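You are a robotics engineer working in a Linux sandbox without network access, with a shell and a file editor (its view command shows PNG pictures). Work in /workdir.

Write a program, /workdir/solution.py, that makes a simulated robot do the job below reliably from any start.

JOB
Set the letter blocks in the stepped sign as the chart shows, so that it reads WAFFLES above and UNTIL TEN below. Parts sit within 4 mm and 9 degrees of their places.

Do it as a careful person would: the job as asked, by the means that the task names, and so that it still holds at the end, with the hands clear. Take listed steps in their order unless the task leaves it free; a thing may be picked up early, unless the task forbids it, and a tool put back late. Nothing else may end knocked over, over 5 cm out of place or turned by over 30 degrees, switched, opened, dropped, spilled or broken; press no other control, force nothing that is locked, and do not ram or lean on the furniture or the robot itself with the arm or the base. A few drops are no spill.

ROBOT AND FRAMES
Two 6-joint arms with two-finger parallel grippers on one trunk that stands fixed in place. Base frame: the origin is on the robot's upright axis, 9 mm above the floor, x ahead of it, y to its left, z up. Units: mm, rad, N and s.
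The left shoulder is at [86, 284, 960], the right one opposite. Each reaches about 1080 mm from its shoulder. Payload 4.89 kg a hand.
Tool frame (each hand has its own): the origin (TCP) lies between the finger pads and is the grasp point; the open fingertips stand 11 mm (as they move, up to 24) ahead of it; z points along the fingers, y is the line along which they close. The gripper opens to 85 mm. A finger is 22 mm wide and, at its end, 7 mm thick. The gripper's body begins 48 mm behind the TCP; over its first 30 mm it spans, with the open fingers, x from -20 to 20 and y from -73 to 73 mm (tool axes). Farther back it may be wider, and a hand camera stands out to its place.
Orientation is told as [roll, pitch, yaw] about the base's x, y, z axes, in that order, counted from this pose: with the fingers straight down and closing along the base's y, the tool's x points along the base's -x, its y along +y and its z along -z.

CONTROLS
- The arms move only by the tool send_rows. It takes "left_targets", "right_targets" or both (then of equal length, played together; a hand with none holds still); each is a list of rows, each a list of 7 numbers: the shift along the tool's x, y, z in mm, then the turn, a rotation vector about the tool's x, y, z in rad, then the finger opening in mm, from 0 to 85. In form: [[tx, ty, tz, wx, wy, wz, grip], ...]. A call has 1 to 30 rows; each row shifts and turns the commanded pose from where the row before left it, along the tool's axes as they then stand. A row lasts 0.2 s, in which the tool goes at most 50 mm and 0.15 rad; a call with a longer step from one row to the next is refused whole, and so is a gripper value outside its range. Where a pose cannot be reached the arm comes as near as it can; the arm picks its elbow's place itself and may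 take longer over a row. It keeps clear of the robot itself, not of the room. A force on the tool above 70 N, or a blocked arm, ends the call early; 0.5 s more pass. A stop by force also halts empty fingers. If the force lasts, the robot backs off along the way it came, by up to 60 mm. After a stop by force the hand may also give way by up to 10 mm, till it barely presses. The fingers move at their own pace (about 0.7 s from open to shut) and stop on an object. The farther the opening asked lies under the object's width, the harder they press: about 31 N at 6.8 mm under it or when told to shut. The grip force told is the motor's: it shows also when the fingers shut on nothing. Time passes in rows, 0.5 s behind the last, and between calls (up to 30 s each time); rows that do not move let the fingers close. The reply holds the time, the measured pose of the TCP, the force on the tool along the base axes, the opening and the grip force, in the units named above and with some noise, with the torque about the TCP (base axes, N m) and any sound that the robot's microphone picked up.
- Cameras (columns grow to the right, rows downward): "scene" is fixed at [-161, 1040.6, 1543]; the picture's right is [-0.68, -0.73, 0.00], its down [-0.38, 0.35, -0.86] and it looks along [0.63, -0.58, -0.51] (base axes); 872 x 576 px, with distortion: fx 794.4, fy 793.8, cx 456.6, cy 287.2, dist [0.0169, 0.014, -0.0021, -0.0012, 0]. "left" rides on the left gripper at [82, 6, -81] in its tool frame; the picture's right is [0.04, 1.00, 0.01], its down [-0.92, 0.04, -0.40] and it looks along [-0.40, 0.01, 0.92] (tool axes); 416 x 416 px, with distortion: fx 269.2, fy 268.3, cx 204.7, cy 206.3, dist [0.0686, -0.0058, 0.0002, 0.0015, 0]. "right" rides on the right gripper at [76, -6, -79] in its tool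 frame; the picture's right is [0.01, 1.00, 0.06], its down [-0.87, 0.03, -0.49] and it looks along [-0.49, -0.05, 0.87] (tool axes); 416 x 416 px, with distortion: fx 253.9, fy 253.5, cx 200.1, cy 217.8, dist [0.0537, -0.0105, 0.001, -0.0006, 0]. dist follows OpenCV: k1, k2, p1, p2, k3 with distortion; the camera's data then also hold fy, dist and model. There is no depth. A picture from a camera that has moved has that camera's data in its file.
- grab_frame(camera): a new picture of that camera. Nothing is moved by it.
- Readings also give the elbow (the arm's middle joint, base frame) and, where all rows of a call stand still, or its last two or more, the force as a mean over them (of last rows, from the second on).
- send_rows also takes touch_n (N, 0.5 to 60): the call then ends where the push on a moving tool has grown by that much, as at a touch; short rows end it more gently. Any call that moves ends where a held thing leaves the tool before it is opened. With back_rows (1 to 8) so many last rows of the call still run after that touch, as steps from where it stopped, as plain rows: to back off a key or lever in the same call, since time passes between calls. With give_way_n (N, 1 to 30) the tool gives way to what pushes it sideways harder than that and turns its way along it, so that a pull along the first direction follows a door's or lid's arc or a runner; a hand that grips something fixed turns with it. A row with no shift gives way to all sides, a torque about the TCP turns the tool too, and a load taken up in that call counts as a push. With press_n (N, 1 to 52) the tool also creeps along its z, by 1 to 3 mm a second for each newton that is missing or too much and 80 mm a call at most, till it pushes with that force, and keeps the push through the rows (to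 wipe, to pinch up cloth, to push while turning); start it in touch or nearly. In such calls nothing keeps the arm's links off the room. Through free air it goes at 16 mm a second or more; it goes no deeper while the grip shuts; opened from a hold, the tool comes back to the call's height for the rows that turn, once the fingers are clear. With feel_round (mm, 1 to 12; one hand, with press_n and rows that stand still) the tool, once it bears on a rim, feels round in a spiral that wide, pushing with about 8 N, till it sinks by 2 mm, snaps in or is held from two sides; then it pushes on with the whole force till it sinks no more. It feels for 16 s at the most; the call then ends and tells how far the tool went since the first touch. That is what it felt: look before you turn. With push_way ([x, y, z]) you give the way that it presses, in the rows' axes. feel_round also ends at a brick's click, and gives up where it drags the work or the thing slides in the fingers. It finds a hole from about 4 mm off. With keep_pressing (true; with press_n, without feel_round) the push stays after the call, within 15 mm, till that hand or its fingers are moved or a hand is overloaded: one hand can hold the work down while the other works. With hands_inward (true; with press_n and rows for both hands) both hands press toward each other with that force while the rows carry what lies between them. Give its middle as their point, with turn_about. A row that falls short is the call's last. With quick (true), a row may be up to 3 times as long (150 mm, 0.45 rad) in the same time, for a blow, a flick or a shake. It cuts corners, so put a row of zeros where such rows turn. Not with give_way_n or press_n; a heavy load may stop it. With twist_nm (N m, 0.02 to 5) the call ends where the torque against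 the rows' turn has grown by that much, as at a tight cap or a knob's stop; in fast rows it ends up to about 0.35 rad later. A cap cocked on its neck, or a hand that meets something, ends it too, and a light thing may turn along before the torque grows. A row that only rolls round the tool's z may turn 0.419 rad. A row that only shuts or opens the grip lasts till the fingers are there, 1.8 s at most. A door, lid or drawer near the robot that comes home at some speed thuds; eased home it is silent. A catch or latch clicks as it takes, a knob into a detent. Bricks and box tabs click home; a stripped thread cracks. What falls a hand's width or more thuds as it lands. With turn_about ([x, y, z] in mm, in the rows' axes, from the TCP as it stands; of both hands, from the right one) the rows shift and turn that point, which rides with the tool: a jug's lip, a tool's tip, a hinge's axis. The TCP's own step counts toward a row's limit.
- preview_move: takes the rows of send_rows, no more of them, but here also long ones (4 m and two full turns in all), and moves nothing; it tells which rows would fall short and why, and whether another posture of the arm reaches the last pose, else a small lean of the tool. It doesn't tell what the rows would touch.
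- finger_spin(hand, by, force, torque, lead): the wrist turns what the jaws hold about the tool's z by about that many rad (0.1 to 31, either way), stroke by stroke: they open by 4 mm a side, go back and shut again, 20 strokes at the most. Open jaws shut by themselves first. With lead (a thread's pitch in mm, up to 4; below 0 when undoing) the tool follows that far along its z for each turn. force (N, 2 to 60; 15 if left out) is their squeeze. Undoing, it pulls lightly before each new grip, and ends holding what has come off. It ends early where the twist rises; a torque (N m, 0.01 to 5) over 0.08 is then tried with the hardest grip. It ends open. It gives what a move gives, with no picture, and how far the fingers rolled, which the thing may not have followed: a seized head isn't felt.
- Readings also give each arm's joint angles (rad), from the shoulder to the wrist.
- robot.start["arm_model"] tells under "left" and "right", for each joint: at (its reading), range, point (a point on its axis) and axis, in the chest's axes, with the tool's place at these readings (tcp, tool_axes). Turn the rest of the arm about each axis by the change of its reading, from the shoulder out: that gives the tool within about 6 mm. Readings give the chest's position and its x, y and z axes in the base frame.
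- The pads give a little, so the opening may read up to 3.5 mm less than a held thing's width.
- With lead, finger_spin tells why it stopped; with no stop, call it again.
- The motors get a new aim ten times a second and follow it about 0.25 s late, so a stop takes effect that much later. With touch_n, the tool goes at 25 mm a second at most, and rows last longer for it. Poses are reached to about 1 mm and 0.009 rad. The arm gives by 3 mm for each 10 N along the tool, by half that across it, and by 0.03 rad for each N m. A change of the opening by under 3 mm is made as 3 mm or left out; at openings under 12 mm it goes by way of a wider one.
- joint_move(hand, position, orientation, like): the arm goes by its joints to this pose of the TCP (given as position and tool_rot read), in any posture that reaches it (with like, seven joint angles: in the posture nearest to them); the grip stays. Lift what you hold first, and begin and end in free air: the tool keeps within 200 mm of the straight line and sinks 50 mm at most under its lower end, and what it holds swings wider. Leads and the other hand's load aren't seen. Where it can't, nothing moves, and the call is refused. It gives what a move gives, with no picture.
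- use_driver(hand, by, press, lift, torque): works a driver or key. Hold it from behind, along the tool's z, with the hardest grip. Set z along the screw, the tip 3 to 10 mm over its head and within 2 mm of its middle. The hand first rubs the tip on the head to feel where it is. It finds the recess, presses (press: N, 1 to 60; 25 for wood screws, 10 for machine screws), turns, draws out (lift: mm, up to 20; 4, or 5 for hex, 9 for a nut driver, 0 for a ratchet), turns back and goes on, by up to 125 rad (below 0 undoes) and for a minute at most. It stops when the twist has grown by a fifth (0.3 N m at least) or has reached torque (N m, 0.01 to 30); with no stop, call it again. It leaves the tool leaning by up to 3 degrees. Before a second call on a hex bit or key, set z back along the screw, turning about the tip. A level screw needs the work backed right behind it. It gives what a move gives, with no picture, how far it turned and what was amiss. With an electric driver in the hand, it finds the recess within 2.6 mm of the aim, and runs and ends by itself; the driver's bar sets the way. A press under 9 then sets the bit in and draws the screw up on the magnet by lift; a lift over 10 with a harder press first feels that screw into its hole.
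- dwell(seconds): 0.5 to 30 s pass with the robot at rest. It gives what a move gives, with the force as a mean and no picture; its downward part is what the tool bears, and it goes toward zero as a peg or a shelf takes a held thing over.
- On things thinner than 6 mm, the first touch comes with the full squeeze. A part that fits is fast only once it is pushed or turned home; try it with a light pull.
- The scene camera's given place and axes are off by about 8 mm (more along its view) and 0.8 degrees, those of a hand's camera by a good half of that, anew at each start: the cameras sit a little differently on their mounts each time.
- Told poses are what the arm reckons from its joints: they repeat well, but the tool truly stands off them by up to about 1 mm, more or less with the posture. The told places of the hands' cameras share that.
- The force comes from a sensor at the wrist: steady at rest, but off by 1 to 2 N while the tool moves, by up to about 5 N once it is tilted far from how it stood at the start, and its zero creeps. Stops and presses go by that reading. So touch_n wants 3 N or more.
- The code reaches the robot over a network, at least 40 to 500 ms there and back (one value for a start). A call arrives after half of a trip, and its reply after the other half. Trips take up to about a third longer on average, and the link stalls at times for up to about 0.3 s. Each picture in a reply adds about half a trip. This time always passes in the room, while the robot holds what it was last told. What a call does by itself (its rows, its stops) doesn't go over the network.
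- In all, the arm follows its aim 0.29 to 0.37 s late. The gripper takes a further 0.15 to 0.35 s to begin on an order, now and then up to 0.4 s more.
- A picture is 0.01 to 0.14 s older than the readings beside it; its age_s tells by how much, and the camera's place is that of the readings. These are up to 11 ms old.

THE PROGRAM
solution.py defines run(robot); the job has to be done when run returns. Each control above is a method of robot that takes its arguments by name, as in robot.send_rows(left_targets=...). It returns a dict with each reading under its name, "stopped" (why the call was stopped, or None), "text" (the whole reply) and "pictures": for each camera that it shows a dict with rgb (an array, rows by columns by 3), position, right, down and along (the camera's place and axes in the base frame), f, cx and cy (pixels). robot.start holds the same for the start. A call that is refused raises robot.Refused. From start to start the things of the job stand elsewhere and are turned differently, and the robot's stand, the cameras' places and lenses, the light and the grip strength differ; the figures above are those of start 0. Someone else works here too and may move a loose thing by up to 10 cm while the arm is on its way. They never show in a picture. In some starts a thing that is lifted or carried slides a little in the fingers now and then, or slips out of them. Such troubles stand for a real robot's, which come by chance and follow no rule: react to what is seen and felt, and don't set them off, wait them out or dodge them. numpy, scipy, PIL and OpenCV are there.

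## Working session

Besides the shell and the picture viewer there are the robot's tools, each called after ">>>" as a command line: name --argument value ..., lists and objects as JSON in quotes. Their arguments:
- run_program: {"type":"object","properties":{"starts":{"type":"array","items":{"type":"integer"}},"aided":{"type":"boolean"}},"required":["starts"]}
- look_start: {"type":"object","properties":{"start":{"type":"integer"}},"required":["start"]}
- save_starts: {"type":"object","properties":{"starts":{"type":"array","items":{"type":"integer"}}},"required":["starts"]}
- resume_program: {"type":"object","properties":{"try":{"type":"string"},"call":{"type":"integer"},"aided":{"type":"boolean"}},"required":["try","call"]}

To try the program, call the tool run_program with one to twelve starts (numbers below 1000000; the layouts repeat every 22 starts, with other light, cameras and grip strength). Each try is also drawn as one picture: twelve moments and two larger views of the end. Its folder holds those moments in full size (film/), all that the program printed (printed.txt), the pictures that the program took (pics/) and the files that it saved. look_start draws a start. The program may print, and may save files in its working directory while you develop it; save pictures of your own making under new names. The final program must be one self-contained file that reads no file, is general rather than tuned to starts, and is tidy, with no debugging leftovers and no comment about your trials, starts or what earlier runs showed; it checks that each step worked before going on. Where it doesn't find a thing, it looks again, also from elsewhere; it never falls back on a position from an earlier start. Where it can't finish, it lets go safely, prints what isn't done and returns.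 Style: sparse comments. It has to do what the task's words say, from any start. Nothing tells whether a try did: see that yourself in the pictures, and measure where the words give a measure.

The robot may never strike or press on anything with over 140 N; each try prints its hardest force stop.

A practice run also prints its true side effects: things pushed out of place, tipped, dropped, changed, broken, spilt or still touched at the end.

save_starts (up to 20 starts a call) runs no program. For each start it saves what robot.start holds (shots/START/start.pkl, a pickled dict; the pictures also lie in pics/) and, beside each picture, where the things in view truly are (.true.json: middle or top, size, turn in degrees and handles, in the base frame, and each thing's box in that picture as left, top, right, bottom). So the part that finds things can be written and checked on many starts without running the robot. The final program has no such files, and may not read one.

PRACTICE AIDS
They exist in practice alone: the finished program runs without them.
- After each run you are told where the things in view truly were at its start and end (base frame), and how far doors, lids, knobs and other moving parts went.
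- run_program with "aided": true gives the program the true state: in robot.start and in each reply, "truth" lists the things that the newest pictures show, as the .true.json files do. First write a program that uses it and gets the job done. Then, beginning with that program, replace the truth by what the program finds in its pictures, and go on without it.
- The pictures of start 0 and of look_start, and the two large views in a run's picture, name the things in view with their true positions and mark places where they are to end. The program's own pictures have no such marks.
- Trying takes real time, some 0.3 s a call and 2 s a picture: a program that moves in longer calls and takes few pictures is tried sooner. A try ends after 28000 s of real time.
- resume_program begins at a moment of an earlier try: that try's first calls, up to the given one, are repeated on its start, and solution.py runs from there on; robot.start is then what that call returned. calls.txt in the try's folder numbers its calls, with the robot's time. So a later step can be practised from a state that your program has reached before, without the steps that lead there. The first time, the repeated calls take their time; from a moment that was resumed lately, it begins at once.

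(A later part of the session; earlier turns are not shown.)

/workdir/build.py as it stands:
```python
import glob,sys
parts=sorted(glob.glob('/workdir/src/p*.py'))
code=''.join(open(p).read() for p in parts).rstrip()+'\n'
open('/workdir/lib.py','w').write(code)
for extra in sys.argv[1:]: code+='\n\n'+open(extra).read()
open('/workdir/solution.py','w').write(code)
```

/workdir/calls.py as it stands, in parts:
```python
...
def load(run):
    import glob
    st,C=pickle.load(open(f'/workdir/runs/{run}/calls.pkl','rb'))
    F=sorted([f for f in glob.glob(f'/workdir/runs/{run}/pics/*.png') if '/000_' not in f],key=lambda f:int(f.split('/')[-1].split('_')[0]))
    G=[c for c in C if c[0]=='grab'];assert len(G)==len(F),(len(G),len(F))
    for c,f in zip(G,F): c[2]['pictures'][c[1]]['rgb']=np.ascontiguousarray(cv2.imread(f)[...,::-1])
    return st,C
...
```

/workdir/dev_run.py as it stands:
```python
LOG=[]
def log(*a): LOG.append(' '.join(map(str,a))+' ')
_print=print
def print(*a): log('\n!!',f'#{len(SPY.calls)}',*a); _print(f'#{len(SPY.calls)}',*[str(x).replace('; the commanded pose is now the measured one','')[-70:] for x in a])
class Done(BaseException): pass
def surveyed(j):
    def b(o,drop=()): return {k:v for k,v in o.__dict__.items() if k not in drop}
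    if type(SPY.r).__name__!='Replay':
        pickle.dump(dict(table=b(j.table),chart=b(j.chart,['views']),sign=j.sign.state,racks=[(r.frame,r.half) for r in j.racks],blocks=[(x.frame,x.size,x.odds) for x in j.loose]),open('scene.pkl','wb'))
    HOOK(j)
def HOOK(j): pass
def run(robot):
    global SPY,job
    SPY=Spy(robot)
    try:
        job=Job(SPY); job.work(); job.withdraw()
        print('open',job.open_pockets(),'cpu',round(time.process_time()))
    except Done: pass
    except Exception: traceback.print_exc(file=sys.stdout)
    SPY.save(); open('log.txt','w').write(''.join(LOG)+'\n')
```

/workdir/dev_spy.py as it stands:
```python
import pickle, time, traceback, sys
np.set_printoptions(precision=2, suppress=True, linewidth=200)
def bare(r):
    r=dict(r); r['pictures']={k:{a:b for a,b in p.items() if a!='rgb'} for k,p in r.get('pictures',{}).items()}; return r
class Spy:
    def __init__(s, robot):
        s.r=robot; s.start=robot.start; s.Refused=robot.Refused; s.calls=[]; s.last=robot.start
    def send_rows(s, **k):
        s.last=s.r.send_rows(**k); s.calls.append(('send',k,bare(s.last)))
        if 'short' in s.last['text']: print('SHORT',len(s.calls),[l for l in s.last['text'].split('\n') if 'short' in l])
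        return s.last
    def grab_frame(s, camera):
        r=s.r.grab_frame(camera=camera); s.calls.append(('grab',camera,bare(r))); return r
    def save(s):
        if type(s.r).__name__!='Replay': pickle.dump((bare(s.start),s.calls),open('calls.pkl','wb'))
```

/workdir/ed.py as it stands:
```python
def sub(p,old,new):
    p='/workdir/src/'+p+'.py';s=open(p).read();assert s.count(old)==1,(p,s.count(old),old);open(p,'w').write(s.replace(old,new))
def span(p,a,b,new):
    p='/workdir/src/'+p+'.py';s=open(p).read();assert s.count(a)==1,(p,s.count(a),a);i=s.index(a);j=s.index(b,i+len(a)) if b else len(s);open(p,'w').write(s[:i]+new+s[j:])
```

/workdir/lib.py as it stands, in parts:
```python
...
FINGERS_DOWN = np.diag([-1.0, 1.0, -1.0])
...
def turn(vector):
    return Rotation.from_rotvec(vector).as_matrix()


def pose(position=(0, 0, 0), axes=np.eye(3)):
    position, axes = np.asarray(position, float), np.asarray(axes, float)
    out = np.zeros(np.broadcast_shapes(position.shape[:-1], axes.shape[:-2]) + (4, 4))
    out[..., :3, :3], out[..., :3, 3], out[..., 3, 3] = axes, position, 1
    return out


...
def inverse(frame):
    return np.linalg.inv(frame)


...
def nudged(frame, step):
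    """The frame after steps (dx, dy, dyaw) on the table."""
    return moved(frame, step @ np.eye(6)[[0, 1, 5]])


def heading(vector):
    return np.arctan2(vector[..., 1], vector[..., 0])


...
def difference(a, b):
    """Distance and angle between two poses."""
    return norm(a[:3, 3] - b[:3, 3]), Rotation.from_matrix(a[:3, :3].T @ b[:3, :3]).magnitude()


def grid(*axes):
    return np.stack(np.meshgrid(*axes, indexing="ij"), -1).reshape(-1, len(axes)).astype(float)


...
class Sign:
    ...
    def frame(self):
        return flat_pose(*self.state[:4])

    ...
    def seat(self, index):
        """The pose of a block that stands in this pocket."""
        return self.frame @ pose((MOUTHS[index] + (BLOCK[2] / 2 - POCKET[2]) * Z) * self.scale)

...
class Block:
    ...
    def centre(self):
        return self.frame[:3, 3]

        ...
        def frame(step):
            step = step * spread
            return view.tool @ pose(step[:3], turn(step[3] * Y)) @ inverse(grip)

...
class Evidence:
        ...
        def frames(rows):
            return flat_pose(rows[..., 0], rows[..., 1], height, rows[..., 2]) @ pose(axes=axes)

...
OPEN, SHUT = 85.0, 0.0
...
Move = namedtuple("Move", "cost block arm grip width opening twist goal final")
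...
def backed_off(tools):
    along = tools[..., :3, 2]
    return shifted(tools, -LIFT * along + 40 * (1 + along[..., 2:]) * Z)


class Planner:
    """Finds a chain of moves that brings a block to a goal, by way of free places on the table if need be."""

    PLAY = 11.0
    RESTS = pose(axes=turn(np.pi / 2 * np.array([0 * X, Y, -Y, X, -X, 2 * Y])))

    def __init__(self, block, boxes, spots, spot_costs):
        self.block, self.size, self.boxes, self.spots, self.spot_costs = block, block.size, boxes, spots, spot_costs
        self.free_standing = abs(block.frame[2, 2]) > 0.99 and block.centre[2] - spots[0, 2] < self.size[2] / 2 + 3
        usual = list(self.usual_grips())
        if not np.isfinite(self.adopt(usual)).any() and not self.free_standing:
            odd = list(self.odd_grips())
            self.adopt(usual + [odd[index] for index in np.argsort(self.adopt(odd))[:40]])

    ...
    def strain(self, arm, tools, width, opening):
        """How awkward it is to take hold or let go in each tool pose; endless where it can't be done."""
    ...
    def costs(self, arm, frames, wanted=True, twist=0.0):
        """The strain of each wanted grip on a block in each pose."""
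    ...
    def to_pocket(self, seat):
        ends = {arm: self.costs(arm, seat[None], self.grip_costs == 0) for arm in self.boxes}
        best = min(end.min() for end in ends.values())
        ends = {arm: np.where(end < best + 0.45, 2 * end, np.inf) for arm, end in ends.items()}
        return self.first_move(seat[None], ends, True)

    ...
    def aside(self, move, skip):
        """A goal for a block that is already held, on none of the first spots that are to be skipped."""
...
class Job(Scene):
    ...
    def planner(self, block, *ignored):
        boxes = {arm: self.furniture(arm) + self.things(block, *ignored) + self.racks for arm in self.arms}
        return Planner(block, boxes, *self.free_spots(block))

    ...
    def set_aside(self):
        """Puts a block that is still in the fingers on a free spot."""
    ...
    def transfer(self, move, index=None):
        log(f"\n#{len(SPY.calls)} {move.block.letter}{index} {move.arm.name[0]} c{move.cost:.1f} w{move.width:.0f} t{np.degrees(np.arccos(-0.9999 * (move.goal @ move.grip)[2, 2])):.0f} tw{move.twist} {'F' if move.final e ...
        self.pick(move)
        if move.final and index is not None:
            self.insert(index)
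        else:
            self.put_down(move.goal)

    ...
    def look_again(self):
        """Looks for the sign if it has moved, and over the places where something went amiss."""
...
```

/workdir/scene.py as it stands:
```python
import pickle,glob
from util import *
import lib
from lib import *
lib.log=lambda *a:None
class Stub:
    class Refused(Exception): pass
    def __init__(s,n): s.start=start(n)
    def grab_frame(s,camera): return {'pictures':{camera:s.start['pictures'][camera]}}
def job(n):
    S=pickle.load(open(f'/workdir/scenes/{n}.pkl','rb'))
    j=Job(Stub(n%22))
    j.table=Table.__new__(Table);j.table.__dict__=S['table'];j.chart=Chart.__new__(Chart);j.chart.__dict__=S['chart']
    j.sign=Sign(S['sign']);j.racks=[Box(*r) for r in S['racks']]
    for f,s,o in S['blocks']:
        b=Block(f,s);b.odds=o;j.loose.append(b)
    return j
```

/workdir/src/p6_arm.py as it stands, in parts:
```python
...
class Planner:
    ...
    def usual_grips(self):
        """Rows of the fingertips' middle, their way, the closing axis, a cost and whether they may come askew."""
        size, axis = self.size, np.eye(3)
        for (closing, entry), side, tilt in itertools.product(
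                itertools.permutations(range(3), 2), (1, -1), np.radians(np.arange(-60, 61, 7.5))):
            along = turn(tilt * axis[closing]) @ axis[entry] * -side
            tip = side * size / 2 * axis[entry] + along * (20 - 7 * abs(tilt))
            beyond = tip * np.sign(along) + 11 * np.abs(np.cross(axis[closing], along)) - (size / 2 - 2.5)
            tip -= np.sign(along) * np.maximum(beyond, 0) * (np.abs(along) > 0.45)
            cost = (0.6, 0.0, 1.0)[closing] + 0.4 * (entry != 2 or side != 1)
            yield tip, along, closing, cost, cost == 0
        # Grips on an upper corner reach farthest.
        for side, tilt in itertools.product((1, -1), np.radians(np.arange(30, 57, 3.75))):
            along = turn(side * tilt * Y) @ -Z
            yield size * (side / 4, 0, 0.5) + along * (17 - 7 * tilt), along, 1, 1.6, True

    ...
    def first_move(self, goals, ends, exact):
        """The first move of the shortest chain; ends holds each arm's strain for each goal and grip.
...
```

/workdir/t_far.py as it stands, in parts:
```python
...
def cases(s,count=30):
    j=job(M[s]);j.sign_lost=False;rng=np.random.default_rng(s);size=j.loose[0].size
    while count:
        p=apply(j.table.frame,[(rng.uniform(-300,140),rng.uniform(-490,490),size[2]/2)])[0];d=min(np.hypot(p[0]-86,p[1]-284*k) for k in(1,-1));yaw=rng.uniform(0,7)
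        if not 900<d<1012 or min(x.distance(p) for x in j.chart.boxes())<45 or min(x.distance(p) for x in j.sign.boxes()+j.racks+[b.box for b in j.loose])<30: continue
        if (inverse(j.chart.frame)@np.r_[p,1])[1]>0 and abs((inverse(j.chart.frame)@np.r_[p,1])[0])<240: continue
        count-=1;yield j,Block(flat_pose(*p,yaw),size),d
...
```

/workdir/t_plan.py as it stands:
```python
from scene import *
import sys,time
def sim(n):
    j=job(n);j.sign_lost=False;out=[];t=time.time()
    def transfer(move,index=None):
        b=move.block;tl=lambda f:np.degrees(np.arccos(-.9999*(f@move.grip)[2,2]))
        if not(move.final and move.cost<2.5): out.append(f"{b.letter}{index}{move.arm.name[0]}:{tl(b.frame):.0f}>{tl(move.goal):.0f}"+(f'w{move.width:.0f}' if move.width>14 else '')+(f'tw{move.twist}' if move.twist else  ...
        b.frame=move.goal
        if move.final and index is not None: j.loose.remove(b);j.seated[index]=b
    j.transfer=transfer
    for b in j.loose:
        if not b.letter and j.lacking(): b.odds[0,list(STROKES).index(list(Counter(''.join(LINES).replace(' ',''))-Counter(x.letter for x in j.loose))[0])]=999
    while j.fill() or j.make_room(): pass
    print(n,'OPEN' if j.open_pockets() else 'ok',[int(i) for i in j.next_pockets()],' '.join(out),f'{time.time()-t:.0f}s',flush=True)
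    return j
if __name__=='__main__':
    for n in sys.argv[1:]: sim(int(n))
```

```bash
cd /workdir && grep -n "twist\|\.grip\b" src/*.py | grep -v "^src/p6_arm.py.*self.grip\b" | cut -c1-170; grep -n "def nudged" -A8 src/*.py; grep -n "def held" -A42 src/p5_blocks.py; grep -n "def finger_balls" -B8 -A12 src/*.py
```

```text
src/p6_arm.py:170:Move = namedtuple("Move", "cost block arm grip width opening twist goal final")
src/p6_arm.py:226:        tips, alongs, closing, self.grip_costs, self.twistable = (np.repeat(column, 2, 0) for column in zip(*rows))
src/p6_arm.py:233:    def opening(self, width, twist):
src/p6_arm.py:234:        return min(OPEN, width + self.PLAY + self.size[0] * abs(np.sin(twist)))
src/p6_arm.py:252:    def costs(self, arm, frames, wanted=True, twist=0.0):
src/p6_arm.py:259:                costs[chosen] = self.strain(arm, tools[chosen], width, self.opening(width, twist))
src/p6_arm.py:286:        costs = costs + self.strain(move.arm, goals @ move.grip, move.width, move.opening) + 2 * (goals[:, 2, 2] < 0.9)
src/p6_arm.py:322:        twists = sorted(np.arange(-6, 7) / 8, key=abs) if self.free_standing else [0.0]
src/p6_arm.py:324:            self.costs(arm, nudged(block.frame, twist * Z)[None], self.twistable | (twist == 0), twist) + 8 * abs(twist)
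src/p6_arm.py:325:            for twist in twists]) for arm in self.boxes}
src/p6_arm.py:333:                twist, grip = np.unravel_index(np.argmin(totals), totals.shape)
src/p6_arm.py:335:                moves.append(Move(totals.min(), block, arm, self.grips[grip], width, self.opening(width, twists[twist]),
src/p6_arm.py:336:                                  twists[twist], goals[np.argmin(end[:, grip])], stage == 0))
src/p8_set.py:47:        self.reach(arm, backed_off(nudged(block.frame, move.twist * Z) @ move.grip), move.opening)
src/p8_set.py:50:        tool = nudged(block.frame, move.twist * Z) @ move.grip
src/p8_set.py:58:        self.move = move._replace(grip=move.grip @ pose((inverse(tool) @ arm.tool)[:3, 3] * [1, 0, 1]))
src/p8_set.py:63:        arm, block, grip = self.move.arm, self.move.block, self.move.grip
src/p8_set.py:80:        arm, block, tool = self.move.arm, self.move.block, goal @ self.move.grip
src/p8_set.py:136:        held = Box(view.tool @ inverse(self.move.grip), self.move.block.size / 2)
src/p8_set.py:144:            above = shifted(self.sign.seat(index) @ self.move.grip, (POCKET[2] + 7) * Z)
src/p8_set.py:147:            if self.work_in(arm, self.sign.seat(index) @ self.move.grip):
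src/p8_set.py:164:        log(f"\n#{len(SPY.calls)} {move.block.letter}{index} {move.arm.name[0]} c{move.cost:.1f} w{move.width:.0f} t{np.degrees(np.arccos(-0.9999 * (mov
src/p1_base.py:89:def nudged(frame, step):
src/p1_base.py-90-    """The frame after steps (dx, dy, dyaw) on the table."""
src/p1_base.py-91-    return moved(frame, step @ np.eye(6)[[0, 1, 5]])
src/p1_base.py-92-
src/p1_base.py-93-
src/p1_base.py-94-def heading(vector):
src/p1_base.py-95-    return np.arctan2(vector[..., 1], vector[..., 0])
src/p1_base.py-96-
src/p1_base.py-97-
114:    def held(self, view, grip, gap):
115-        """Measures how the block sits in the fingers, and returns the grip as it really is."""
116-        bare = copy.copy(view)
117-        bare.clear = np.ones_like(view.clear)
118-        fingers = [Box(view.tool @ pose((0, side * (gap / 2 + 6.2), fingertip(gap) - 30)), (11, 5, 30))
119-                   for side in (1, -1)]
120-        spread, step = np.array([0.6, 1.0, 0.3, 0.005]), np.zeros(4)
121-
122-        def frame(step):
123-            step = step * spread
124-            return view.tool @ pose(step[:3], turn(step[3] * Y)) @ inverse(grip)
125-
126-        def residuals(step, edges, width):
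127-            return np.concatenate([0.6 * edges.residuals(frame(step), width=width), step])
128-
129-        for reach in (4, 2):
130-            self.frame = frame(step)
131-            edges = self.edges(bare, reach, fingers)
132-            step = least_squares(residuals, step, args=(edges, 0.3 * reach)).x
133-        self.frame = frame(step)
134-        log("held", (step * spread)[:3] @ grip[:3, :3].T, f"{step[3] * spread[3]:.3f} {edges.support(self.frame):.2f}")  # DEV
135-        return inverse(self.frame) @ view.tool
136-
137-    def legibility(self, way, eyes, blockers):
138-        """About how many pixels a mm of one face takes up, seen from each eye."""
139-        frame = self.frame @ HALF_TURNS[way]
140-        corners = apply(frame, self.FIELD * self.size)
141-        rays = corners.mean(0) - eyes
142-        facing = unit(rays) @ frame[:3, 1]
143-        return 260 * facing / norm(rays) * (facing > 0.2) * ~hidden(blockers, eyes[..., None, :], corners, 2).any(-1)
144-
145-    def misfits(self, view, frame):
146-        """How badly each letter, upright and upside down, and a bare face fit the picture of a face."""
147-        pixels = view.project(apply(frame, self.FACE * self.size))
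148-        face = sample(view.rgb, pixels).mean(2) + 1
149-        ink = 1 - face / cv2.morphologyEx(face, cv2.MORPH_CLOSE, np.ones((1, 21)), borderType=cv2.BORDER_REPLICATE)
150-        slope = np.array([pixels[23, 14], pixels[22, 15]]) - pixels[22, 14]
151-        misfits = []
152-        for blur in (0.6, 0.9, 1.3):
153-            kernel = np.exp(-0.5 * (norm(grid(range(-9, 10), range(-9, 10)) @ slope) / blur) ** 2).reshape(19, 19)
154-            glyphs = cv2.filter2D(self.GLYPHS, -1, kernel / kernel.sum(), borderType=cv2.BORDER_CONSTANT)
155-            for row, column in itertools.product(range(5), range(1, 4)):
156-                part = glyphs[row:row + 44, column:column + 28].reshape(ink.size, -1)
src/p1_base.py-181-
src/p1_base.py-182-# ---------------------------------------------------------------- the arm's shape
src/p1_base.py-183-
src/p1_base.py-184-def fingertip(gap):
src/p1_base.py-185-    """How far the fingertips stand ahead of the TCP at this opening."""
src/p1_base.py-186-    return np.sqrt(57.5 ** 2 - (gap / 2 - 5.7) ** 2) - 33.0
src/p1_base.py-187-
src/p1_base.py-188-
src/p1_base.py:189:def finger_balls(gap):
src/p1_base.py-190-    """Balls (x, y, z, radius) in the tool frame that stand for both fingers."""
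src/p1_base.py-191-    side, tip = gap / 2, fingertip(gap)
src/p1_base.py-192-    balls = [(x, side + 3.6, tip - back, 3.6) for x in (-8, 0, 8) for back in (3, 9, 16, 24, 33)]
src/p1_base.py-193-    balls += [(x, side + out, tip - back, radius) for x in (-3, 3)
src/p1_base.py-194-              for out, back, radius in ((8, 20, 6), (11, 30, 7), (14, 40, 9), (24, 51, 9))]
src/p1_base.py-195-    balls += [(x, side + 8, tip - 46, 8) for x in (-12, 12)]
src/p1_base.py-196-    balls += [(x, side * 0.6 + 10, tip - 64, 10) for x in (-10, 10)]
src/p1_base.py-197-    balls += [(0, side * 0.6 + 41, tip - 68, 12), (0, 62, -80, 14)]
src/p1_base.py-198-    balls = np.array(balls, float)
src/p1_base.py-199-    return np.vstack([balls, balls * [1, -1, 1, 1]])
src/p1_base.py-200-
src/p1_base.py-201-
```

```bash
cd /workdir && python3 - <<'E'
from ed import *
sub('p6_arm','''"cost block arm grip width opening twist goal final"''','''"cost block arm approach grip width opening goal final"''')
sub('p6_arm','''    def opening(self, width, twist):
        return min(OPEN, width + self.PLAY + self.size[0] * abs(np.sin(twist)))
''','''    def approaches(self, twist, spin):
        """The grips, twisted about the block's upright axis and spun about the fingers."""
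        return pose(axes=turn(twist * Z)) @ self.grips @ pose(axes=turn(spin * Z))

    def opening(self, width, twist, spin):
        return min(OPEN, width + self.PLAY + self.size[0] * abs(np.sin(twist)) + 22 * abs(spin))
''')
sub('p6_arm','''    def costs(self, arm, frames, wanted=True, twist=0.0):
        """The strain of each wanted grip on a block in each pose."""
        tools = frames[:, None] @ self.grips
''','''    def costs(self, arm, frames, wanted=True, skew=(0, 0)):
        """The strain of each wanted grip on a block in each pose."""
        tools = frames[:, None] @ self.approaches(*skew)
''')
sub('p6_arm','self.opening(width, twist))','self.opening(width, *skew))')
sub('p6_arm','''        twists = sorted(np.arange(-6, 7) / 8, key=abs) if self.free_standing else [0.0]
        picks = {arm: self.grip_costs + np.vstack([
            self.costs(arm, nudged(block.frame, twist * Z)[None], self.twistable | (twist == 0), twist) + 8 * abs(twist)
            for twist in twists]) for arm in self.boxes}
''','''        skews = sorted(self.SKEWS, key=norm)[:None if self.free_standing else 1]
        picks = {arm: self.grip_costs + np.vstack([
            self.costs(arm, block.frame[None], self.twistable | ~skew.any(), skew) + np.abs(skew) @ (8, 12)
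            for skew in skews]) for arm in self.boxes}
''')
sub('p6_arm','''                twist, grip = np.unravel_index(np.argmin(totals), totals.shape)
                width = self.widths[grip]
                moves.append(Move(totals.min(), block, arm, self.grips[grip], width, self.opening(width, twists[twist]),
                                  twists[twist], goals[np.argmin(end[:, grip])], stage == 0))
''','''                row, grip = np.unravel_index(np.argmin(totals), totals.shape)
                skew, width = skews[row], self.widths[grip]
                moves.append(Move(totals.min(), block, arm, self.approaches(*skew)[grip], self.grips[grip], width,
                                  self.opening(width, *skew), goals[np.argmin(end[:, grip])], stage == 0))
''')
sub('p6_arm','''    PLAY = 11.0
''','''    PLAY = 11.0
    SKEWS = grid(np.arange(-6, 7) / 8, (-0.21, 0, 0.21))
''')
sub('p8_set','backed_off(nudged(block.frame, move.twist * Z) @ move.grip)','backed_off(block.frame @ move.approach)')
sub('p8_set','tool = nudged(block.frame, move.twist * Z) @ move.grip','tool = block.frame @ move.approach')
sub('p8_set','tw{move.twist}','sk{Rotation.from_matrix((move.approach @ inverse(move.grip))[:3, :3]).as_rotvec() if difference(move.approach, move.grip)[1] > .01 else 0}')
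E
python3 build.py dev_spy.py dev_run.py; time python3 t_far.py v; time python3 t_plan.py 2027 113 135 157
```

```text
900 146 fail 0
920 155 fail 0
940 127 fail 0
960 117 fail 7
980 73 fail 3
1000 42 fail 6
[[   0.    0. 1000.    0.  401.  -34.   77. -457.  113.]
 [   0.   12.  986.    0.  300.  -36.   72. -356.  120.]
 [   0.   17.  999.    0.  430.  -41.   71. -486.   87.]
 [   0.   18.  964.    0.  413.  -74.   38. -470.   95.]
 [   1.    5.  999.    0.  392. -111.   73. -368.  114.]
 [   3.    0. 1007.    0.  405.  -65.   40. -460.  104.]
 [   6.    9.  973.    0.  330.  -20.  113. -430.   31.]
 [  10.   18.  979.    0.  482.  -13.  133. -484.   17.]
 [  11.   21. 1009.    0.  431.  -36.   73. -458.  105.]
 [  16.   29.  976.    0.  519. -130.   60. -464.   89.]
 [  18.    1. 1005.    0.  287.   13.   74. -373.   69.]
 [  18.   19.  963.    0.  390.  -26.   22. -470.   94.]
 [  19.   11. 1007.    0.  434.   96.  117. -483.   37.]
 [  20.   19.  977.    0.  366. -143.   50. -484.   40.]
 [  20.   29.  971.    0.  333. -137.   49. -451.   87.]
 [  21.    5. 1007.    0.  393.  -30.  109. -481.  101.]]
real	2m32.822s
user	4m44.649s
sys	0m0.354s
Traceback (most recent call last):
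  File "/workdir/t_plan.py", line 17, in <module>
    for n in sys.argv[1:]: sim(int(n))
                           ~~~^^^^^^^^
  File "/workdir/t_plan.py", line 13, in sim
    while j.fill() or j.make_room(): pass
          ~~~~~~^^
  File "/workdir/lib.py", line 2002, in fill
    self.transfer(min(filter(None, moves), key=lambda move: move.cost), index)
    ~~~~~~~~~~~~~^^^^^^^^^^^^^^^^^^^^^^^^^^^^^^^^^^^^^^^^^^^^^^^^^^^^^^^^^^^^^
  File "/workdir/t_plan.py", line 7, in transfer
    if not(move.final and move.cost<2.5): out.append(f"{b.letter}{index}{move.arm.name[0]}:{tl(b.frame):.0f}>{tl(move.goal):.0f}"+(f'w{move.width:.0f}' if move.width>14 else '')+(f'tw{move.twist}' if move.twist else '')+('F' if move.final else ''))
                                                                                                                                                                                                        ^^^^^^^^^^
AttributeError: 'Move' object has no attribute 'twist'

real	0m24.836s
user	0m24.333s
sys	0m0.647s
```

```bash
cd /workdir && sed -i "s/(f'tw{move.twist}' if move.twist else '')/(f'sk{Rotation.from_matrix((move.approach@inverse(move.grip))[:3,:3]).as_rotvec().round(2)}' if difference(move.approach,move.grip)[1]>.01 else '')/" t_plan.py && time python3 t_plan.py 2027 113 135 157; cat > t_far2.py <<'E'
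from t_far import *
F=[(0,0),(0,12),(0,17),(0,18),(1,5),(3,0),(6,9),(10,18),(11,21),(16,29),(18,1),(18,19),(19,11),(20,19),(20,29),(21,5)]
def two(a):
    s,c=a
    j,b,d=list(cases(s,c+1))[-1]
    P=j.planner(b,*[x for x in j.loose if x.letter not in('P','H','M')])
    # any tool pose with fingertips at the block's top
    rows=grid(np.arange(48)*np.pi/24,np.radians(np.arange(10,66,5)),np.arange(24)*np.pi/12)
    axes=turn(rows[:,:1]*Z)@turn(rows[:,1:2]*Y)@turn(rows[:,2:]*Z)@FINGERS_DOWN
    out=f'{s} {c} {d:.0f} '
    for arm in j.arms:
      for spare in (12,2):
        arm.link_spare=spare
        tools=pose(b.centre+(b.size[2]/2-8)*Z-23*axes[:,:,2],axes)
        k=np.isfinite(P.strain(arm,tools,11,25));al=axes[k,:,2]
        if k.any(): h=np.degrees(heading(al));t=np.degrees(np.arccos(-al[:,2]));out+=f'| {arm.name} {spare} n{k.sum()} head {h.min():.0f}..{h.max():.0f} tilt {t.min():.0f}..{t.max():.0f} '
    return out+f'yaw {np.degrees(heading(b.frame[:3,0]))%180:.0f} table {np.degrees(j.table.yaw):.0f}'
if __name__=='__main__':
    from multiprocessing import Pool
    print('\n'.join(Pool(2).map(two,F)))
E
python3 t_far2.py
```

```text
2027 ok [] I3r:38>38sk[-0.  -0.  -0.5] N1r:15>15w30 L13l:30>30w30 F11l:30>30 57s
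113 ok [] I3r:38>38sk[-0.  -0.  -0.5] N1r:15>15w30 L13l:30>30w30 F11l:30>30 58s
135 OPEN [1] N8r:15>15w30 L4l:30>30w30 I3r:41>41sk[-0.  -0.  -0.5] T2l:1>1 39s
157 ok [] I3r:45>45sk[ 0.  -0.  -0.5] N1r:15>15w30 L13l:30>30w30 F11l:38>38 57s
0 0 1000 | right 12 n134 head -15..-8 tilt 40..55 | right 2 n213 head -15..-0 tilt 40..60 yaw 113 table 14
0 12 986 | right 12 n468 head -15..22 tilt 35..55 | right 2 n545 head -15..30 tilt 35..60 yaw 120 table 14
0 17 999 | right 12 n111 head -23..-15 tilt 45..55 | right 2 n193 head -23..-8 tilt 40..60 yaw 87 table 14
0 18 964 | right 12 n440 head -38..-8 tilt 30..55 | right 2 n563 head -38..-8 tilt 30..60 yaw 95 table 14
1 5 999 | right 12 n223 head -8..15 tilt 40..55 | right 2 n324 head -8..22 tilt 40..60 yaw 114 table 14
3 0 1007 | right 12 n86 head -15..-8 tilt 45..55 | right 2 n122 head -15..-8 tilt 45..60 yaw 104 table 13
6 9 973 | right 12 n559 head -52..-15 tilt 25..55 | right 2 n689 head -52..-15 tilt 25..60 yaw 31 table -1
10 18 979 | right 12 n566 head -60..-30 tilt 25..60 | right 2 n700 head -60..-23 tilt 25..60 yaw 17 table -1
11 21 1009 | right 12 n112 head -15..-8 tilt 40..50 | right 2 n133 head -23..-8 tilt 40..55 yaw 105 table 12
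16 29 976 | right 12 n287 head -38..-15 tilt 30..55 | right 2 n434 head -38..-15 tilt 30..60 yaw 89 table 5
18 1 1005 | right 12 n203 head -8..15 tilt 40..50 | right 2 n280 head -8..22 tilt 40..55 yaw 69 table 14
18 19 963 | right 12 n443 head -38..-8 tilt 30..60 | right 2 n579 head -38..-8 tilt 30..60 yaw 94 table 14
19 11 1007 | right 12 n112 head -38..-30 tilt 40..50 | right 2 n181 head -38..-23 tilt 40..55 yaw 37 table 4
20 19 977 | right 12 n239 head -38..-23 tilt 35..55 | right 2 n358 head -38..-15 tilt 35..60 yaw 40 table 10
20 29 971 | right 12 n392 head -38..-8 tilt 30..55 | right 2 n551 head -38..-8 tilt 25..60 yaw 87 table 10
21 5 1007 | right 12 n90 head -23..-15 tilt 45..55 | right 2 n158 head -23..-15 tilt 40..55 yaw 101 table 11
real	3m31.450s
user	3m26.939s
sys	0m4.163s
```

```bash
cd /workdir && diff src_bak_037/p6_arm.py src/p6_arm.py | head -70; python3 - <<'E'
from ed import *
sub('p6_arm','yield tip, along, closing, cost, cost == 0','yield tip, along, closing, cost, entry == 2 and side == 1')
sub('p6_arm','width + self.PLAY + self.size[0] * abs(np.sin(twist)) + 22 * abs(spin))','width + self.PLAY + (self.size[:2].sum() - width) * abs(np.sin(twist)) + 22 * abs(spin))')
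E
python3 build.py dev_spy.py dev_run.py; cat > t_far3.py <<'E'
from t_far2 import *
def three(a):
    s,c=a
    j,b,d=list(cases(s,c+1))[-1]
    P=j.planner(b,*[x for x in j.loose if x.letter not in('P','H','M')])
    ends={a:np.zeros((1,len(P.grips))) for a in j.arms};m=P.first_move(b.frame[None],ends,False)
    return f'{s} {c} {d:.0f} '+(f'w{m.width:.0f} c{m.cost:.1f} {Rotation.from_matrix((m.approach@inverse(m.grip))[:3,:3]).as_rotvec().round(2)}' if m else 'NONE')
if __name__=='__main__':
    from multiprocessing import Pool
    print('\n'.join(Pool(2).map(three,F)))
E
python3 t_far3.py; python3 -c "
from scene import *
print(''.join(sorted(b.letter or '?' for b in job(135).loose)))"
```

```text
170c170
< Move = namedtuple("Move", "cost block arm grip width opening twist goal final")
---
> Move = namedtuple("Move", "cost block arm approach grip width opening goal final")
185a186
>     SKEWS = grid(np.arange(-6, 7) / 8, (-0.21, 0, 0.21))
233,234c234,239
<     def opening(self, width, twist):
<         return min(OPEN, width + self.PLAY + self.size[0] * abs(np.sin(twist)))
---
>     def approaches(self, twist, spin):
>         """The grips, twisted about the block's upright axis and spun about the fingers."""
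>         return pose(axes=turn(twist * Z)) @ self.grips @ pose(axes=turn(spin * Z))
> 
>     def opening(self, width, twist, spin):
>         return min(OPEN, width + self.PLAY + self.size[0] * abs(np.sin(twist)) + 22 * abs(spin))
252c257
<     def costs(self, arm, frames, wanted=True, twist=0.0):
---
>     def costs(self, arm, frames, wanted=True, skew=(0, 0)):
254c259
<         tools = frames[:, None] @ self.grips
---
>         tools = frames[:, None] @ self.approaches(*skew)
259c264
<                 costs[chosen] = self.strain(arm, tools[chosen], width, self.opening(width, twist))
---
>                 costs[chosen] = self.strain(arm, tools[chosen], width, self.opening(width, *skew))
322c327
<         twists = sorted(np.arange(-6, 7) / 8, key=abs) if self.free_standing else [0.0]
---
>         skews = sorted(self.SKEWS, key=norm)[:None if self.free_standing else 1]
324,325c329,330
<             self.costs(arm, nudged(block.frame, twist * Z)[None], self.twistable | (twist == 0), twist) + 8 * abs(twist)
<             for twist in twists]) for arm in self.boxes}
---
>             self.costs(arm, block.frame[None], self.twistable | ~skew.any(), skew) + np.abs(skew) @ (8, 12)
>             for skew in skews]) for arm in self.boxes}
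333,336c338,341
<                 twist, grip = np.unravel_index(np.argmin(totals), totals.shape)
<                 width = self.widths[grip]
<                 moves.append(Move(totals.min(), block, arm, self.grips[grip], width, self.opening(width, twists[twist]),
<                                   twists[twist], goals[np.argmin(end[:, grip])], stage == 0))
---
>                 row, grip = np.unravel_index(np.argmin(totals), totals.shape)
>                 skew, width = skews[row], self.widths[grip]
>                 moves.append(Move(totals.min(), block, arm, self.approaches(*skew)[grip], self.grips[grip], width,
>                                   self.opening(width, *skew), goals[np.argmin(end[:, grip])], stage == 0))
0 0 1000 w30 c6.1 [-0.  -0.  -0.5]
0 12 986 w30 c2.8 [-0.   -0.   -0.12]
0 17 999 w30 c3.4 [-0.    0.   -0.12]
0 18 964 w30 c4.1 [ 0.   -0.   -0.25]
1 5 999 w32 c3.0 [-0.   -0.   -0.12]
3 0 1007 w30 c5.3 [ 0.    0.   -0.38]
6 9 973 w31 c2.6 [ 0.   -0.    0.13]
10 18 979 w30 c2.7 [ 0.   -0.    0.13]
11 21 1009 w31 c5.2 [-0.   -0.   -0.38]
16 29 976 w30 c4.6 [ 0.   -0.   -0.25]
18 1 1005 w31 c3.7 [0.   0.   0.25]
18 19 963 w31 c4.2 [-0.    0.   -0.25]
19 11 1007 w30 c3.7 [-0.   -0.    0.25]
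20 19 977 w30 c3.5 [0.   0.   0.25]
20 29 971 w30 c3.1 [ 0.    0.   -0.12]
21 5 1007 w30 c6.0 [ 0.  -0.  -0.5]
EEFHILMNPTTUW
```

```bash
cd /workdir && cat > dev_skew.py <<'E'
def HOOK(j):
    used=[]
    I=[b for b in j.loose if b.letter=='I' and b.centre[0]>1060]
    if I:
        all_=Planner.SKEWS;Planner.SKEWS=np.array([s for s in all_ if s[1] or not s[0]])
        m=j.planner(I[0]).to_pocket(j.sign.seat(3));Planner.SKEWS=all_;used+=I
        try: j.transfer(m,3)
        except Trouble as e: print(e)
    for ax,tw,sp in ((0,.125,0),(0,.25,0),(0,.5,0),(0,.75,0),(0,.375,.21),(1,.625,.21),(1,.25,.21)):
        best=None
        for b in j.loose:
            if b in used or b.letter in ('P','H','M',None): continue
            P=j.planner(b)
            if not P.free_standing: continue
            for arm in j.arms:
                for sk in ((tw,sp),(-tw,sp),(tw,-sp)):
                    c=P.costs(arm,b.frame[None],P.twistable&(P.widths==b.size[ax])&(abs(P.grips[:,2,2]+.707)<.02),sk)[0]
                    if best is None or c.min()<best[0]: best=(c.min(),b,arm,sk,c.argmin(),P)
        c,b,arm,sk,g,P=best;used.append(b)
        m=Move(c,b,arm,P.approaches(*sk)[g],P.grips[g],b.size[ax],P.opening(b.size[ax],*sk),None,False)
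        m=m._replace(goal=P.aside(m,0))
        try: j.transfer(m);log('gapok')
        except Trouble as e:
            print(e);j.doubts+=e.places;j.set_aside();j.look_again()
E
python3 build.py dev_spy.py dev_run.py dev_skew.py
```

```text
(no output)
```

>>> run_program --starts '[2027,2006]' --aided true

```text
start 2027: the program ran to its end; ended at 1013 s after 427 calls; force stops 0; side effects: none; picture: runs/039_start2027/film.png
truly, at the start (base frame, mm): stepped sign middle [861.0, 282.0, 761.0], turned -69.0 degrees; letter n block middle [711.0, 208.0, 754.0], turned 29.0 degrees; letter f block middle [1016.0, 526.0, 754.0], turned -7.0 degrees; letter s block middle [886.0, 634.0, 754.0], turned -129.0 degrees; letter f block middle [911.0, 422.0, 754.0], turned 102.0 degrees; letter l block middle [625.0, 406.0, 754.0], turned -102.0 degrees; letter w block middle [674.0, 669.0, 754.0], turned -50.0 degrees; letter t block middle [675.0, 275.0, 754.0], turned 101.0 degrees; letter t block middle [727.0, 353.0, 754.0], turned -82.0 degrees; letter a block middle [727.0, -150.0, 754.0], turned 88.0 degrees; letter n block middle [920.0, -167.0, 754.0], turned 39.0 degrees; letter l block middle [1006.0, 50.0, 754.0], turned -86.0 degrees; letter e block middle [768.0, 235.0, 754.0], turned -106.0 degrees; letter i block middle [1072.0, -90.0, 754.0], turned -138.0 degrees; letter u block middle [759.0, -63.0, 754.0], turned -103.0 degrees; letter e block middle [862.0, 74.0, 754.0], turned 89.0 degrees
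truly, at the end (base frame, mm): stepped sign middle [861.0, 282.0, 761.0], turned -69.0 degrees; letter n block middle [888.0, 139.0, 768.0], turned -68.0 degrees; letter f block middle [872.0, 324.0, 801.0], turned -69.0 degrees; letter s block middle [925.0, 191.0, 801.0], turned -69.0 degrees; letter f block middle [885.0, 292.0, 801.0], turned -68.0 degrees; letter l block middle [836.0, 273.0, 768.0], turned -68.0 degrees; letter w block middle [846.0, 391.0, 801.0], turned -69.0 degrees; letter t block middle [810.0, 338.0, 768.0], turned -69.0 degrees; letter t block middle [863.0, 206.0, 768.0], turned -68.0 degrees; letter a block middle [859.0, 357.0, 801.0], turned -68.0 degrees; letter n block middle [797.0, 372.0, 768.0], turned -68.0 degrees; letter l block middle [898.0, 258.0, 801.0], turned -68.0 degrees; letter e block middle [876.0, 172.0, 768.0], turned -68.0 degrees; letter i block middle [824.0, 305.0, 768.0], turned -68.0 degrees; letter u block middle [784.0, 404.0, 768.0], turned -69.0 degrees; letter e block middle [911.0, 225.0, 801.0], turned -68.0 degrees
#118 the fingers missed a block
#138 the fingers missed a block
#427 open [] cpu 148

start 2006: the program ran to its end; ended at 1141 s after 463 calls; force stops 0; side effects: none; picture: runs/039_start2006/film.png
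truly, at the start (base frame, mm): stepped sign middle [700.0, 494.0, 767.0], turned -54.0 degrees; letter n block middle [354.0, 675.0, 760.0], turned -7.0 degrees; letter f block middle [598.0, 361.0, 760.0], turned 113.0 degrees; letter s block middle [678.0, 804.0, 760.0], turned -165.0 degrees; letter f block middle [450.0, 881.0, 760.0], turned -83.0 degrees; letter l block middle [676.0, 686.0, 760.0], turned -16.0 degrees; letter w block middle [736.0, 613.0, 760.0], turned 70.0 degrees; letter t block middle [537.0, 426.0, 760.0], turned -160.0 degrees; letter t block middle [677.0, 366.0, 760.0], turned 103.0 degrees; letter a block middle [751.0, 90.0, 760.0], turned -51.0 degrees; letter n block middle [1004.0, 373.0, 760.0], turned 134.0 degrees; letter l block middle [707.0, 319.0, 760.0], turned -44.0 degrees; letter e block middle [891.0, 365.0, 760.0], turned -73.0 degrees; letter i block middle [770.0, 19.0, 760.0], turned -40.0 degrees; letter u block middle [1054.0, 182.0, 760.0], turned -121.0 degrees; letter e block middle [949.0, 124.0, 760.0], turned 2.0 degrees
truly, at the end (base frame, mm): stepped sign middle [700.0, 494.0, 767.0], turned -54.0 degrees; letter n block middle [766.0, 355.0, 774.0], turned -54.0 degrees; letter f block middle [701.0, 540.0, 810.0], turned -54.0 degrees; letter s block middle [789.0, 418.0, 810.0], turned -55.0 degrees; letter f block middle [722.0, 510.0, 810.0], turned -54.0 degrees; letter l block middle [678.0, 478.0, 774.0], turned -55.0 degrees; letter w block middle [656.0, 602.0, 810.0], turned -54.0 degrees; letter t block middle [634.0, 539.0, 774.0], turned -54.0 degrees; letter t block middle [722.0, 416.0, 774.0], turned -54.0 degrees; letter a block middle [679.0, 572.0, 810.0], turned -54.0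 degrees; letter n block middle [612.0, 569.0, 774.0], turned -54.0 degrees; letter l block middle [745.0, 479.0, 810.0], turned -55.0 degrees; letter e block middle [744.0, 385.0, 774.0], turned -54.0 degrees; letter i block middle [656.0, 508.0, 774.0], turned -55.0 degrees; letter u block middle [589.0, 600.0, 774.0], turned -54.0 degrees; letter e block middle [767.0, 448.0, 810.0], turned -54.0 degrees
#98 the fingers missed a block
#118 the fingers missed a block
#332 Setback: the left hand stopped: the held thing left the tool
#360 Setback: the left hand stopped: the held thing left the tool
#463 open [] cpu 185
```

```bash
cd /workdir && for r in 2027 2006; do cut -c1-200 runs/039_start$r/log.txt | grep -v "c0.[0-9] w1[12] t1 sk0 F.*ok"; done; python3 - <<'E'
from calls import *
for r in ('039_start2027','039_start2006'):
    s,C=pickle.load(open(f'runs/{r}/calls.pkl','rb'));o=[]
    for i,c in enumerate(C[:200]):
        if c[0]=='send':
            k=[k for k in c[1] if 'targets' in k][0];R=c[1][k]
            if len(R)==2 and R[0][6]==0 and not np.any(np.round(R[0][:3],2)): o.append((i+1,round(c[2][k[:-8]+'_finger_gap'],1)))
    print(o)
E
```

```text
cal 10 10 [859.91 281.72 731.83   5.09  93.62] .88 .81 .91 .90 .90 .93 .87 .81 .95 .93 .89 .92 .90 .84 .88 .81 .91 .85 susp 3 1 34 views ?AEEFFHILLMNPSTTUW 
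#76 I3 r c12.4 w11 t45 sk[ 0.14 -0.04 -0.35] [743. 134.] see 0.7 0.01 0.96 held [-0.19  0.18  0.1 ] -0.002 0.53 cov 0 down 0.0 see 2.3 0.00 1.00 
#89 NNone l c0.8 w30 t45 sk[-0.    0.    0.13] [745.  57.] see 0.8 0.06 0.93 held [ 0.53 -0.28  0.23] -0.002 0.65 cov 0 down 0.0 see 1.5 0.05 0.89 gapok 
#101 ENone l c0.8 w30 t45 sk[-0.   -0.    0.25] [752. 228.] see 1.0 0.03 0.85 held [-0.12 -0.26 -0.24] 0.003 0.65 cov 0 down -0.2 see 1.1 0.05 0.81 gapok 
#112 ENone l c0.8 w30 t45 sk[ 0.  -0.   0.5] [ 831. -246.] see 1.2 0.04 0.86 
!! #118 the fingers missed a block sign 0.99 .93 susp 7 1 
#131 TNone l c0.8 w30 t45 sk[0.   0.   0.75] [688. 367.] see 0.1 0.03 0.92 
!! #138 the fingers missed a block sign 0.99 .91 susp 0 1 
#150 TNone l c0.8 w30 t45 sk[-0.03  0.15  0.23] [688. 367.] see 0.3 0.02 0.84 held [-0.91  0.23  0.14] -0.000 0.51 cov 0 down 1.4 see 6.3 0.22 0.92 gapok 
#163 LNone l c0.8 w11 t45 sk[0.14 0.05 0.48] [ 831. -246.] see 0.6 0.00 0.94 held [-0.    0.53 -0.01] 0.000 0.57 cov 0 down -0.1 see 4.0 0.01 0.97 gapok 
#175 FNone l c0.8 w11 t45 sk[ 0.15 -0.02 -0.4 ] [735. 301.] see 0.5 0.02 1.00 held [0.04 0.89 0.09] 0.000 0.77 cov 0 down 0.0 see 0.7 0.00 1.00 gapok 
#278 NoneNone r c4.2 w30 t15 sk0 F see 0.5 0.00 0.85 held [ 0.1  -0.53  0.11] -0.001 0.76 cov 0 down 0.4 see 0.9 0.00 0.84 
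#333 L13 r c4.2 w11 t30 sk0 [786.  82.] see 0.2 0.00 1.00 held [0.11 0.03 0.08] -0.002 0.76 cov 0 down -0.2 see 0.6 0.00 0.97 
#372 F11 l c4.3 w11 t30 sk0 [786.  82.] see 0.6 0.01 0.95 held [ 0.01  0.07 -0.13] 0.001 0.72 cov 0 down 0.2 see 2.6 0.00 0.99 
back UNTILTENWAFFLES 2 [] 0.68 [1.82 0.11] 
!! #427 open [] cpu 148 
cal 10 10 [700.49 494.12 736.52   5.34  99.3 ] .88 .88 .91 .94 .90 .92 .88 .84 .85 .89 .84 .92 .90 .84 .86 .74 .89 .87 susp 3 0 30 views AEEFFHILLMNNPSTTUW 
#67 LNone l c0.8 w32 t45 sk[ 0.   -0.    0.13] [504. 515.] see 0.3 0.00 0.96 held [1.   0.56 0.32] 0.003 0.55 cov 0 down 0.5 see 2.4 0.12 0.96 gapok 
#79 SNone l c0.8 w32 t45 sk[0.   0.   0.25] [641. 282.] see 0.1 0.05 0.83 held [ 0.14  0.32 -0.53] 0.000 0.64 cov 0 down -0.3 see 2.1 0.10 0.79 gapok 
#92 ANone l c0.8 w32 t45 sk[ 0.  -0.   0.5] [313. 802.] see 0.7 0.02 0.94 
!! #98 the fingers missed a block .85 susp 0 0 
#112 FNone l c0.8 w32 t45 sk[0.   0.   0.75] [591. 357.] see 0.3 0.02 0.82 
!! #118 the fingers missed a block sign 0.98 .91 susp 0 0 
#128 TNone l c0.8 w32 t45 sk[ 0.03 -0.15  0.23] [667. 353.] see 1.1 0.02 0.81 held [ 0.1   0.12 -0.18] 0.001 0.41 cov 0 down 1.4 see 5.0 0.28 0.85 gapok 
#139 WNone l c0.8 w12 t45 sk[-0.14 -0.05  0.48] [313. 802.] see 0.2 0.02 0.97 held [-0.07 -0.14 -0.01] 0.000 0.53 cov 0 down 0.2 see 3.7 0.04 1.00 gapok 
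#150 LNone l c0.8 w12 t45 sk[-0.15  0.02 -0.4 ] [575. 490.] see 0.5 0.01 0.87 held [-0.56  0.96  0.31] 0.001 0.63 cov 0 down 0.4 see 0.7 0.00 1.00 gapok 
#239 N1 l c4.2 w32 t15 sk0 [858.  12.] see 0.4 0.01 0.88 held [ 0.13 -0.14 -0.21] -0.004 0.78 cov 0 down -0.3 see 2.4 0.01 0.81 
#263 U0 l c4.7 w32 t30 sk0 [858.  12.] see 0.7 0.03 0.96 held [-0.16  0.16  0.06] 0.002 0.91 cov 0 down 0.1 see 0.5 0.02 0.86 
#300 E14 l c0.6 w12 t8 sk0 F see 0.7 0.00 0.98 held [-0.17  0.34  0.03] 0.001 0.50 sign 0.98 sign 0.98 in 0.3 ok 0.76 
#326 F12 l c0.0 w12 t1 sk0 F see 0.9 0.01 0.90 
!! #332 Setback: the left hand stopped: the held thing left the tool sign 0.96 .90 susp 1 0 
#354 F11 l c0.0 w12 t1 sk0 F see 0.2 0.01 1.00 
!! #360 Setback: the left hand stopped: the held thing left the tool sign 0.96 .94 askew [647. 409. 752.] [1.58] [0.95] susp 1 1 
#421 NoneNone l c8.9 w12 t1 sk0 [376. 844.] see 0.1 0.00 0.95 held [-0.09  0.13  0.05] 0.000 0.61 cov 0 down 0.1 see 0.1 0.01 0.97 
#434 F11 l c4.8 w12 t45 sk0 [376. 844.] see 0.6 0.02 1.00 held [-0.05 -0.53 -0.4 ] 0.000 0.81 cov 0 down 0.7 see 1.3 0.00 0.94 
back UNTILTENWAFFLES 2 [] 0.73 [1.38 0.11] 
!! #463 open [] cpu 185 
[(82, 11.2), (94, 31.2), (105, 31.6), (116, 11.6), (136, 11.6), (155, 31.6), (168, 11.2), (180, 11.2), (191, 11.2)]
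[(72, 32.7), (84, 33.6), (96, 15.3), (116, 12.9), (132, 33.9), (143, 12.3), (154, 12.0), (165, 12.0), (178, 12.0), (191, 12.0)]
```

```bash
cd /workdir && python3 - <<'E'
from ed import *
sub('p6_arm','''        return min(OPEN, width + self.PLAY + (self.size[:2].sum() - width) * abs(np.sin(twist)) + 22 * abs(spin))
''','''        across = self.size[:2].sum() - width
        return min(OPEN, width + self.PLAY + across * abs(np.sin(twist)) + 22 * abs(spin))
''')
E
python3 build.py dev_spy.py dev_run.py && python3 final.py && md5sum solution.py && wc -l solution.py && awk 'length>120' solution.py | wc -l && python3 -m pyflakes solution.py 2>&1 | head; diff solution_037.py solution.py; grep -n -i "open(\|pickle\|truth\|DEV\|SPY\|log(" solution.py | head
```

```text
unused ['run', '_']
2159 lines; longest 120 []
938178d0c1d31f3ca81b4888c5d3c480  solution.py
2159 solution.py
0
python3.13: No module named pyflakes
1282c1282
< Move = namedtuple("Move", "cost block arm grip width opening twist goal final")
---
> Move = namedtuple("Move", "cost block arm approach grip width opening goal final")
1297a1298
>     SKEWS = grid(np.arange(-6, 7) / 8, (-0.21, 0, 0.21))
1318c1319
<             yield tip, along, closing, cost, cost == 0
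---
>             yield tip, along, closing, cost, entry == 2 and side == 1
1345,1346c1346,1352
<     def opening(self, width, twist):
<         return min(OPEN, width + self.PLAY + self.size[0] * abs(np.sin(twist)))
---
>     def approaches(self, twist, spin):
>         """The grips, twisted about the block's upright axis and spun about the fingers."""
>         return pose(axes=turn(twist * Z)) @ self.grips @ pose(axes=turn(spin * Z))
> 
>     def opening(self, width, twist, spin):
>         across = self.size[:2].sum() - width
>         return min(OPEN, width + self.PLAY + across * abs(np.sin(twist)) + 22 * abs(spin))
1364c1370
<     def costs(self, arm, frames, wanted=True, twist=0.0):
---
>     def costs(self, arm, frames, wanted=True, skew=(0, 0)):
1366c1372
<         tools = frames[:, None] @ self.grips
---
>         tools = frames[:, None] @ self.approaches(*skew)
1371c1377
<                 costs[chosen] = self.strain(arm, tools[chosen], width, self.opening(width, twist))
---
>                 costs[chosen] = self.strain(arm, tools[chosen], width, self.opening(width, *skew))
1434c1440
<         twists = sorted(np.arange(-6, 7) / 8, key=abs) if self.free_standing else [0.0]
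---
>         skews = sorted(self.SKEWS, key=norm)[:None if self.free_standing else 1]
1436,1437c1442,1443
<             self.costs(arm, nudged(block.frame, twist * Z)[None], self.twistable | (twist == 0), twist) + 8 * abs(twist)
<             for twist in twists]) for arm in self.boxes}
---
>             self.costs(arm, block.frame[None], self.twistable | ~skew.any(), skew) + np.abs(skew) @ (8, 12)
>             for skew in skews]) for arm in self.boxes}
1445,1448c1451,1454
<                 twist, grip = np.unravel_index(np.argmin(totals), totals.shape)
<                 width = self.widths[grip]
<                 moves.append(Move(totals.min(), block, arm, self.grips[grip], width, self.opening(width, twists[twist]),
<                                   twists[twist], goals[np.argmin(end[:, grip])], stage == 0))
---
>                 row, grip = np.unravel_index(np.argmin(totals), totals.shape)
>                 skew, width = skews[row], self.widths[grip]
>                 moves.append(Move(totals.min(), block, arm, self.approaches(*skew)[grip], self.grips[grip], width,
>                                   self.opening(width, *skew), goals[np.argmin(end[:, grip])], stage == 0))
1845c1851
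<         self.reach(arm, backed_off(nudged(block.frame, move.twist * Z) @ move.grip), move.opening)
---
>         self.reach(arm, backed_off(block.frame @ move.approach), move.opening)
1848c1854
<         tool = nudged(block.frame, move.twist * Z) @ move.grip
---
>         tool = block.frame @ move.approach
267:    logs = np.log(cv2.GaussianBlur(rgb.astype(np.float32), (0, 0), 0.7) + 8)
349:        brown = (1 - table) * ramp(5 * green + 0.5 * np.log(unlettered), -0.3, -0.7)
397:        logs = np.log(self.rgb.astype(np.float32) + 15)
941:            self.odds[way:way + 2] += weight * np.log(bare / lettered)
```

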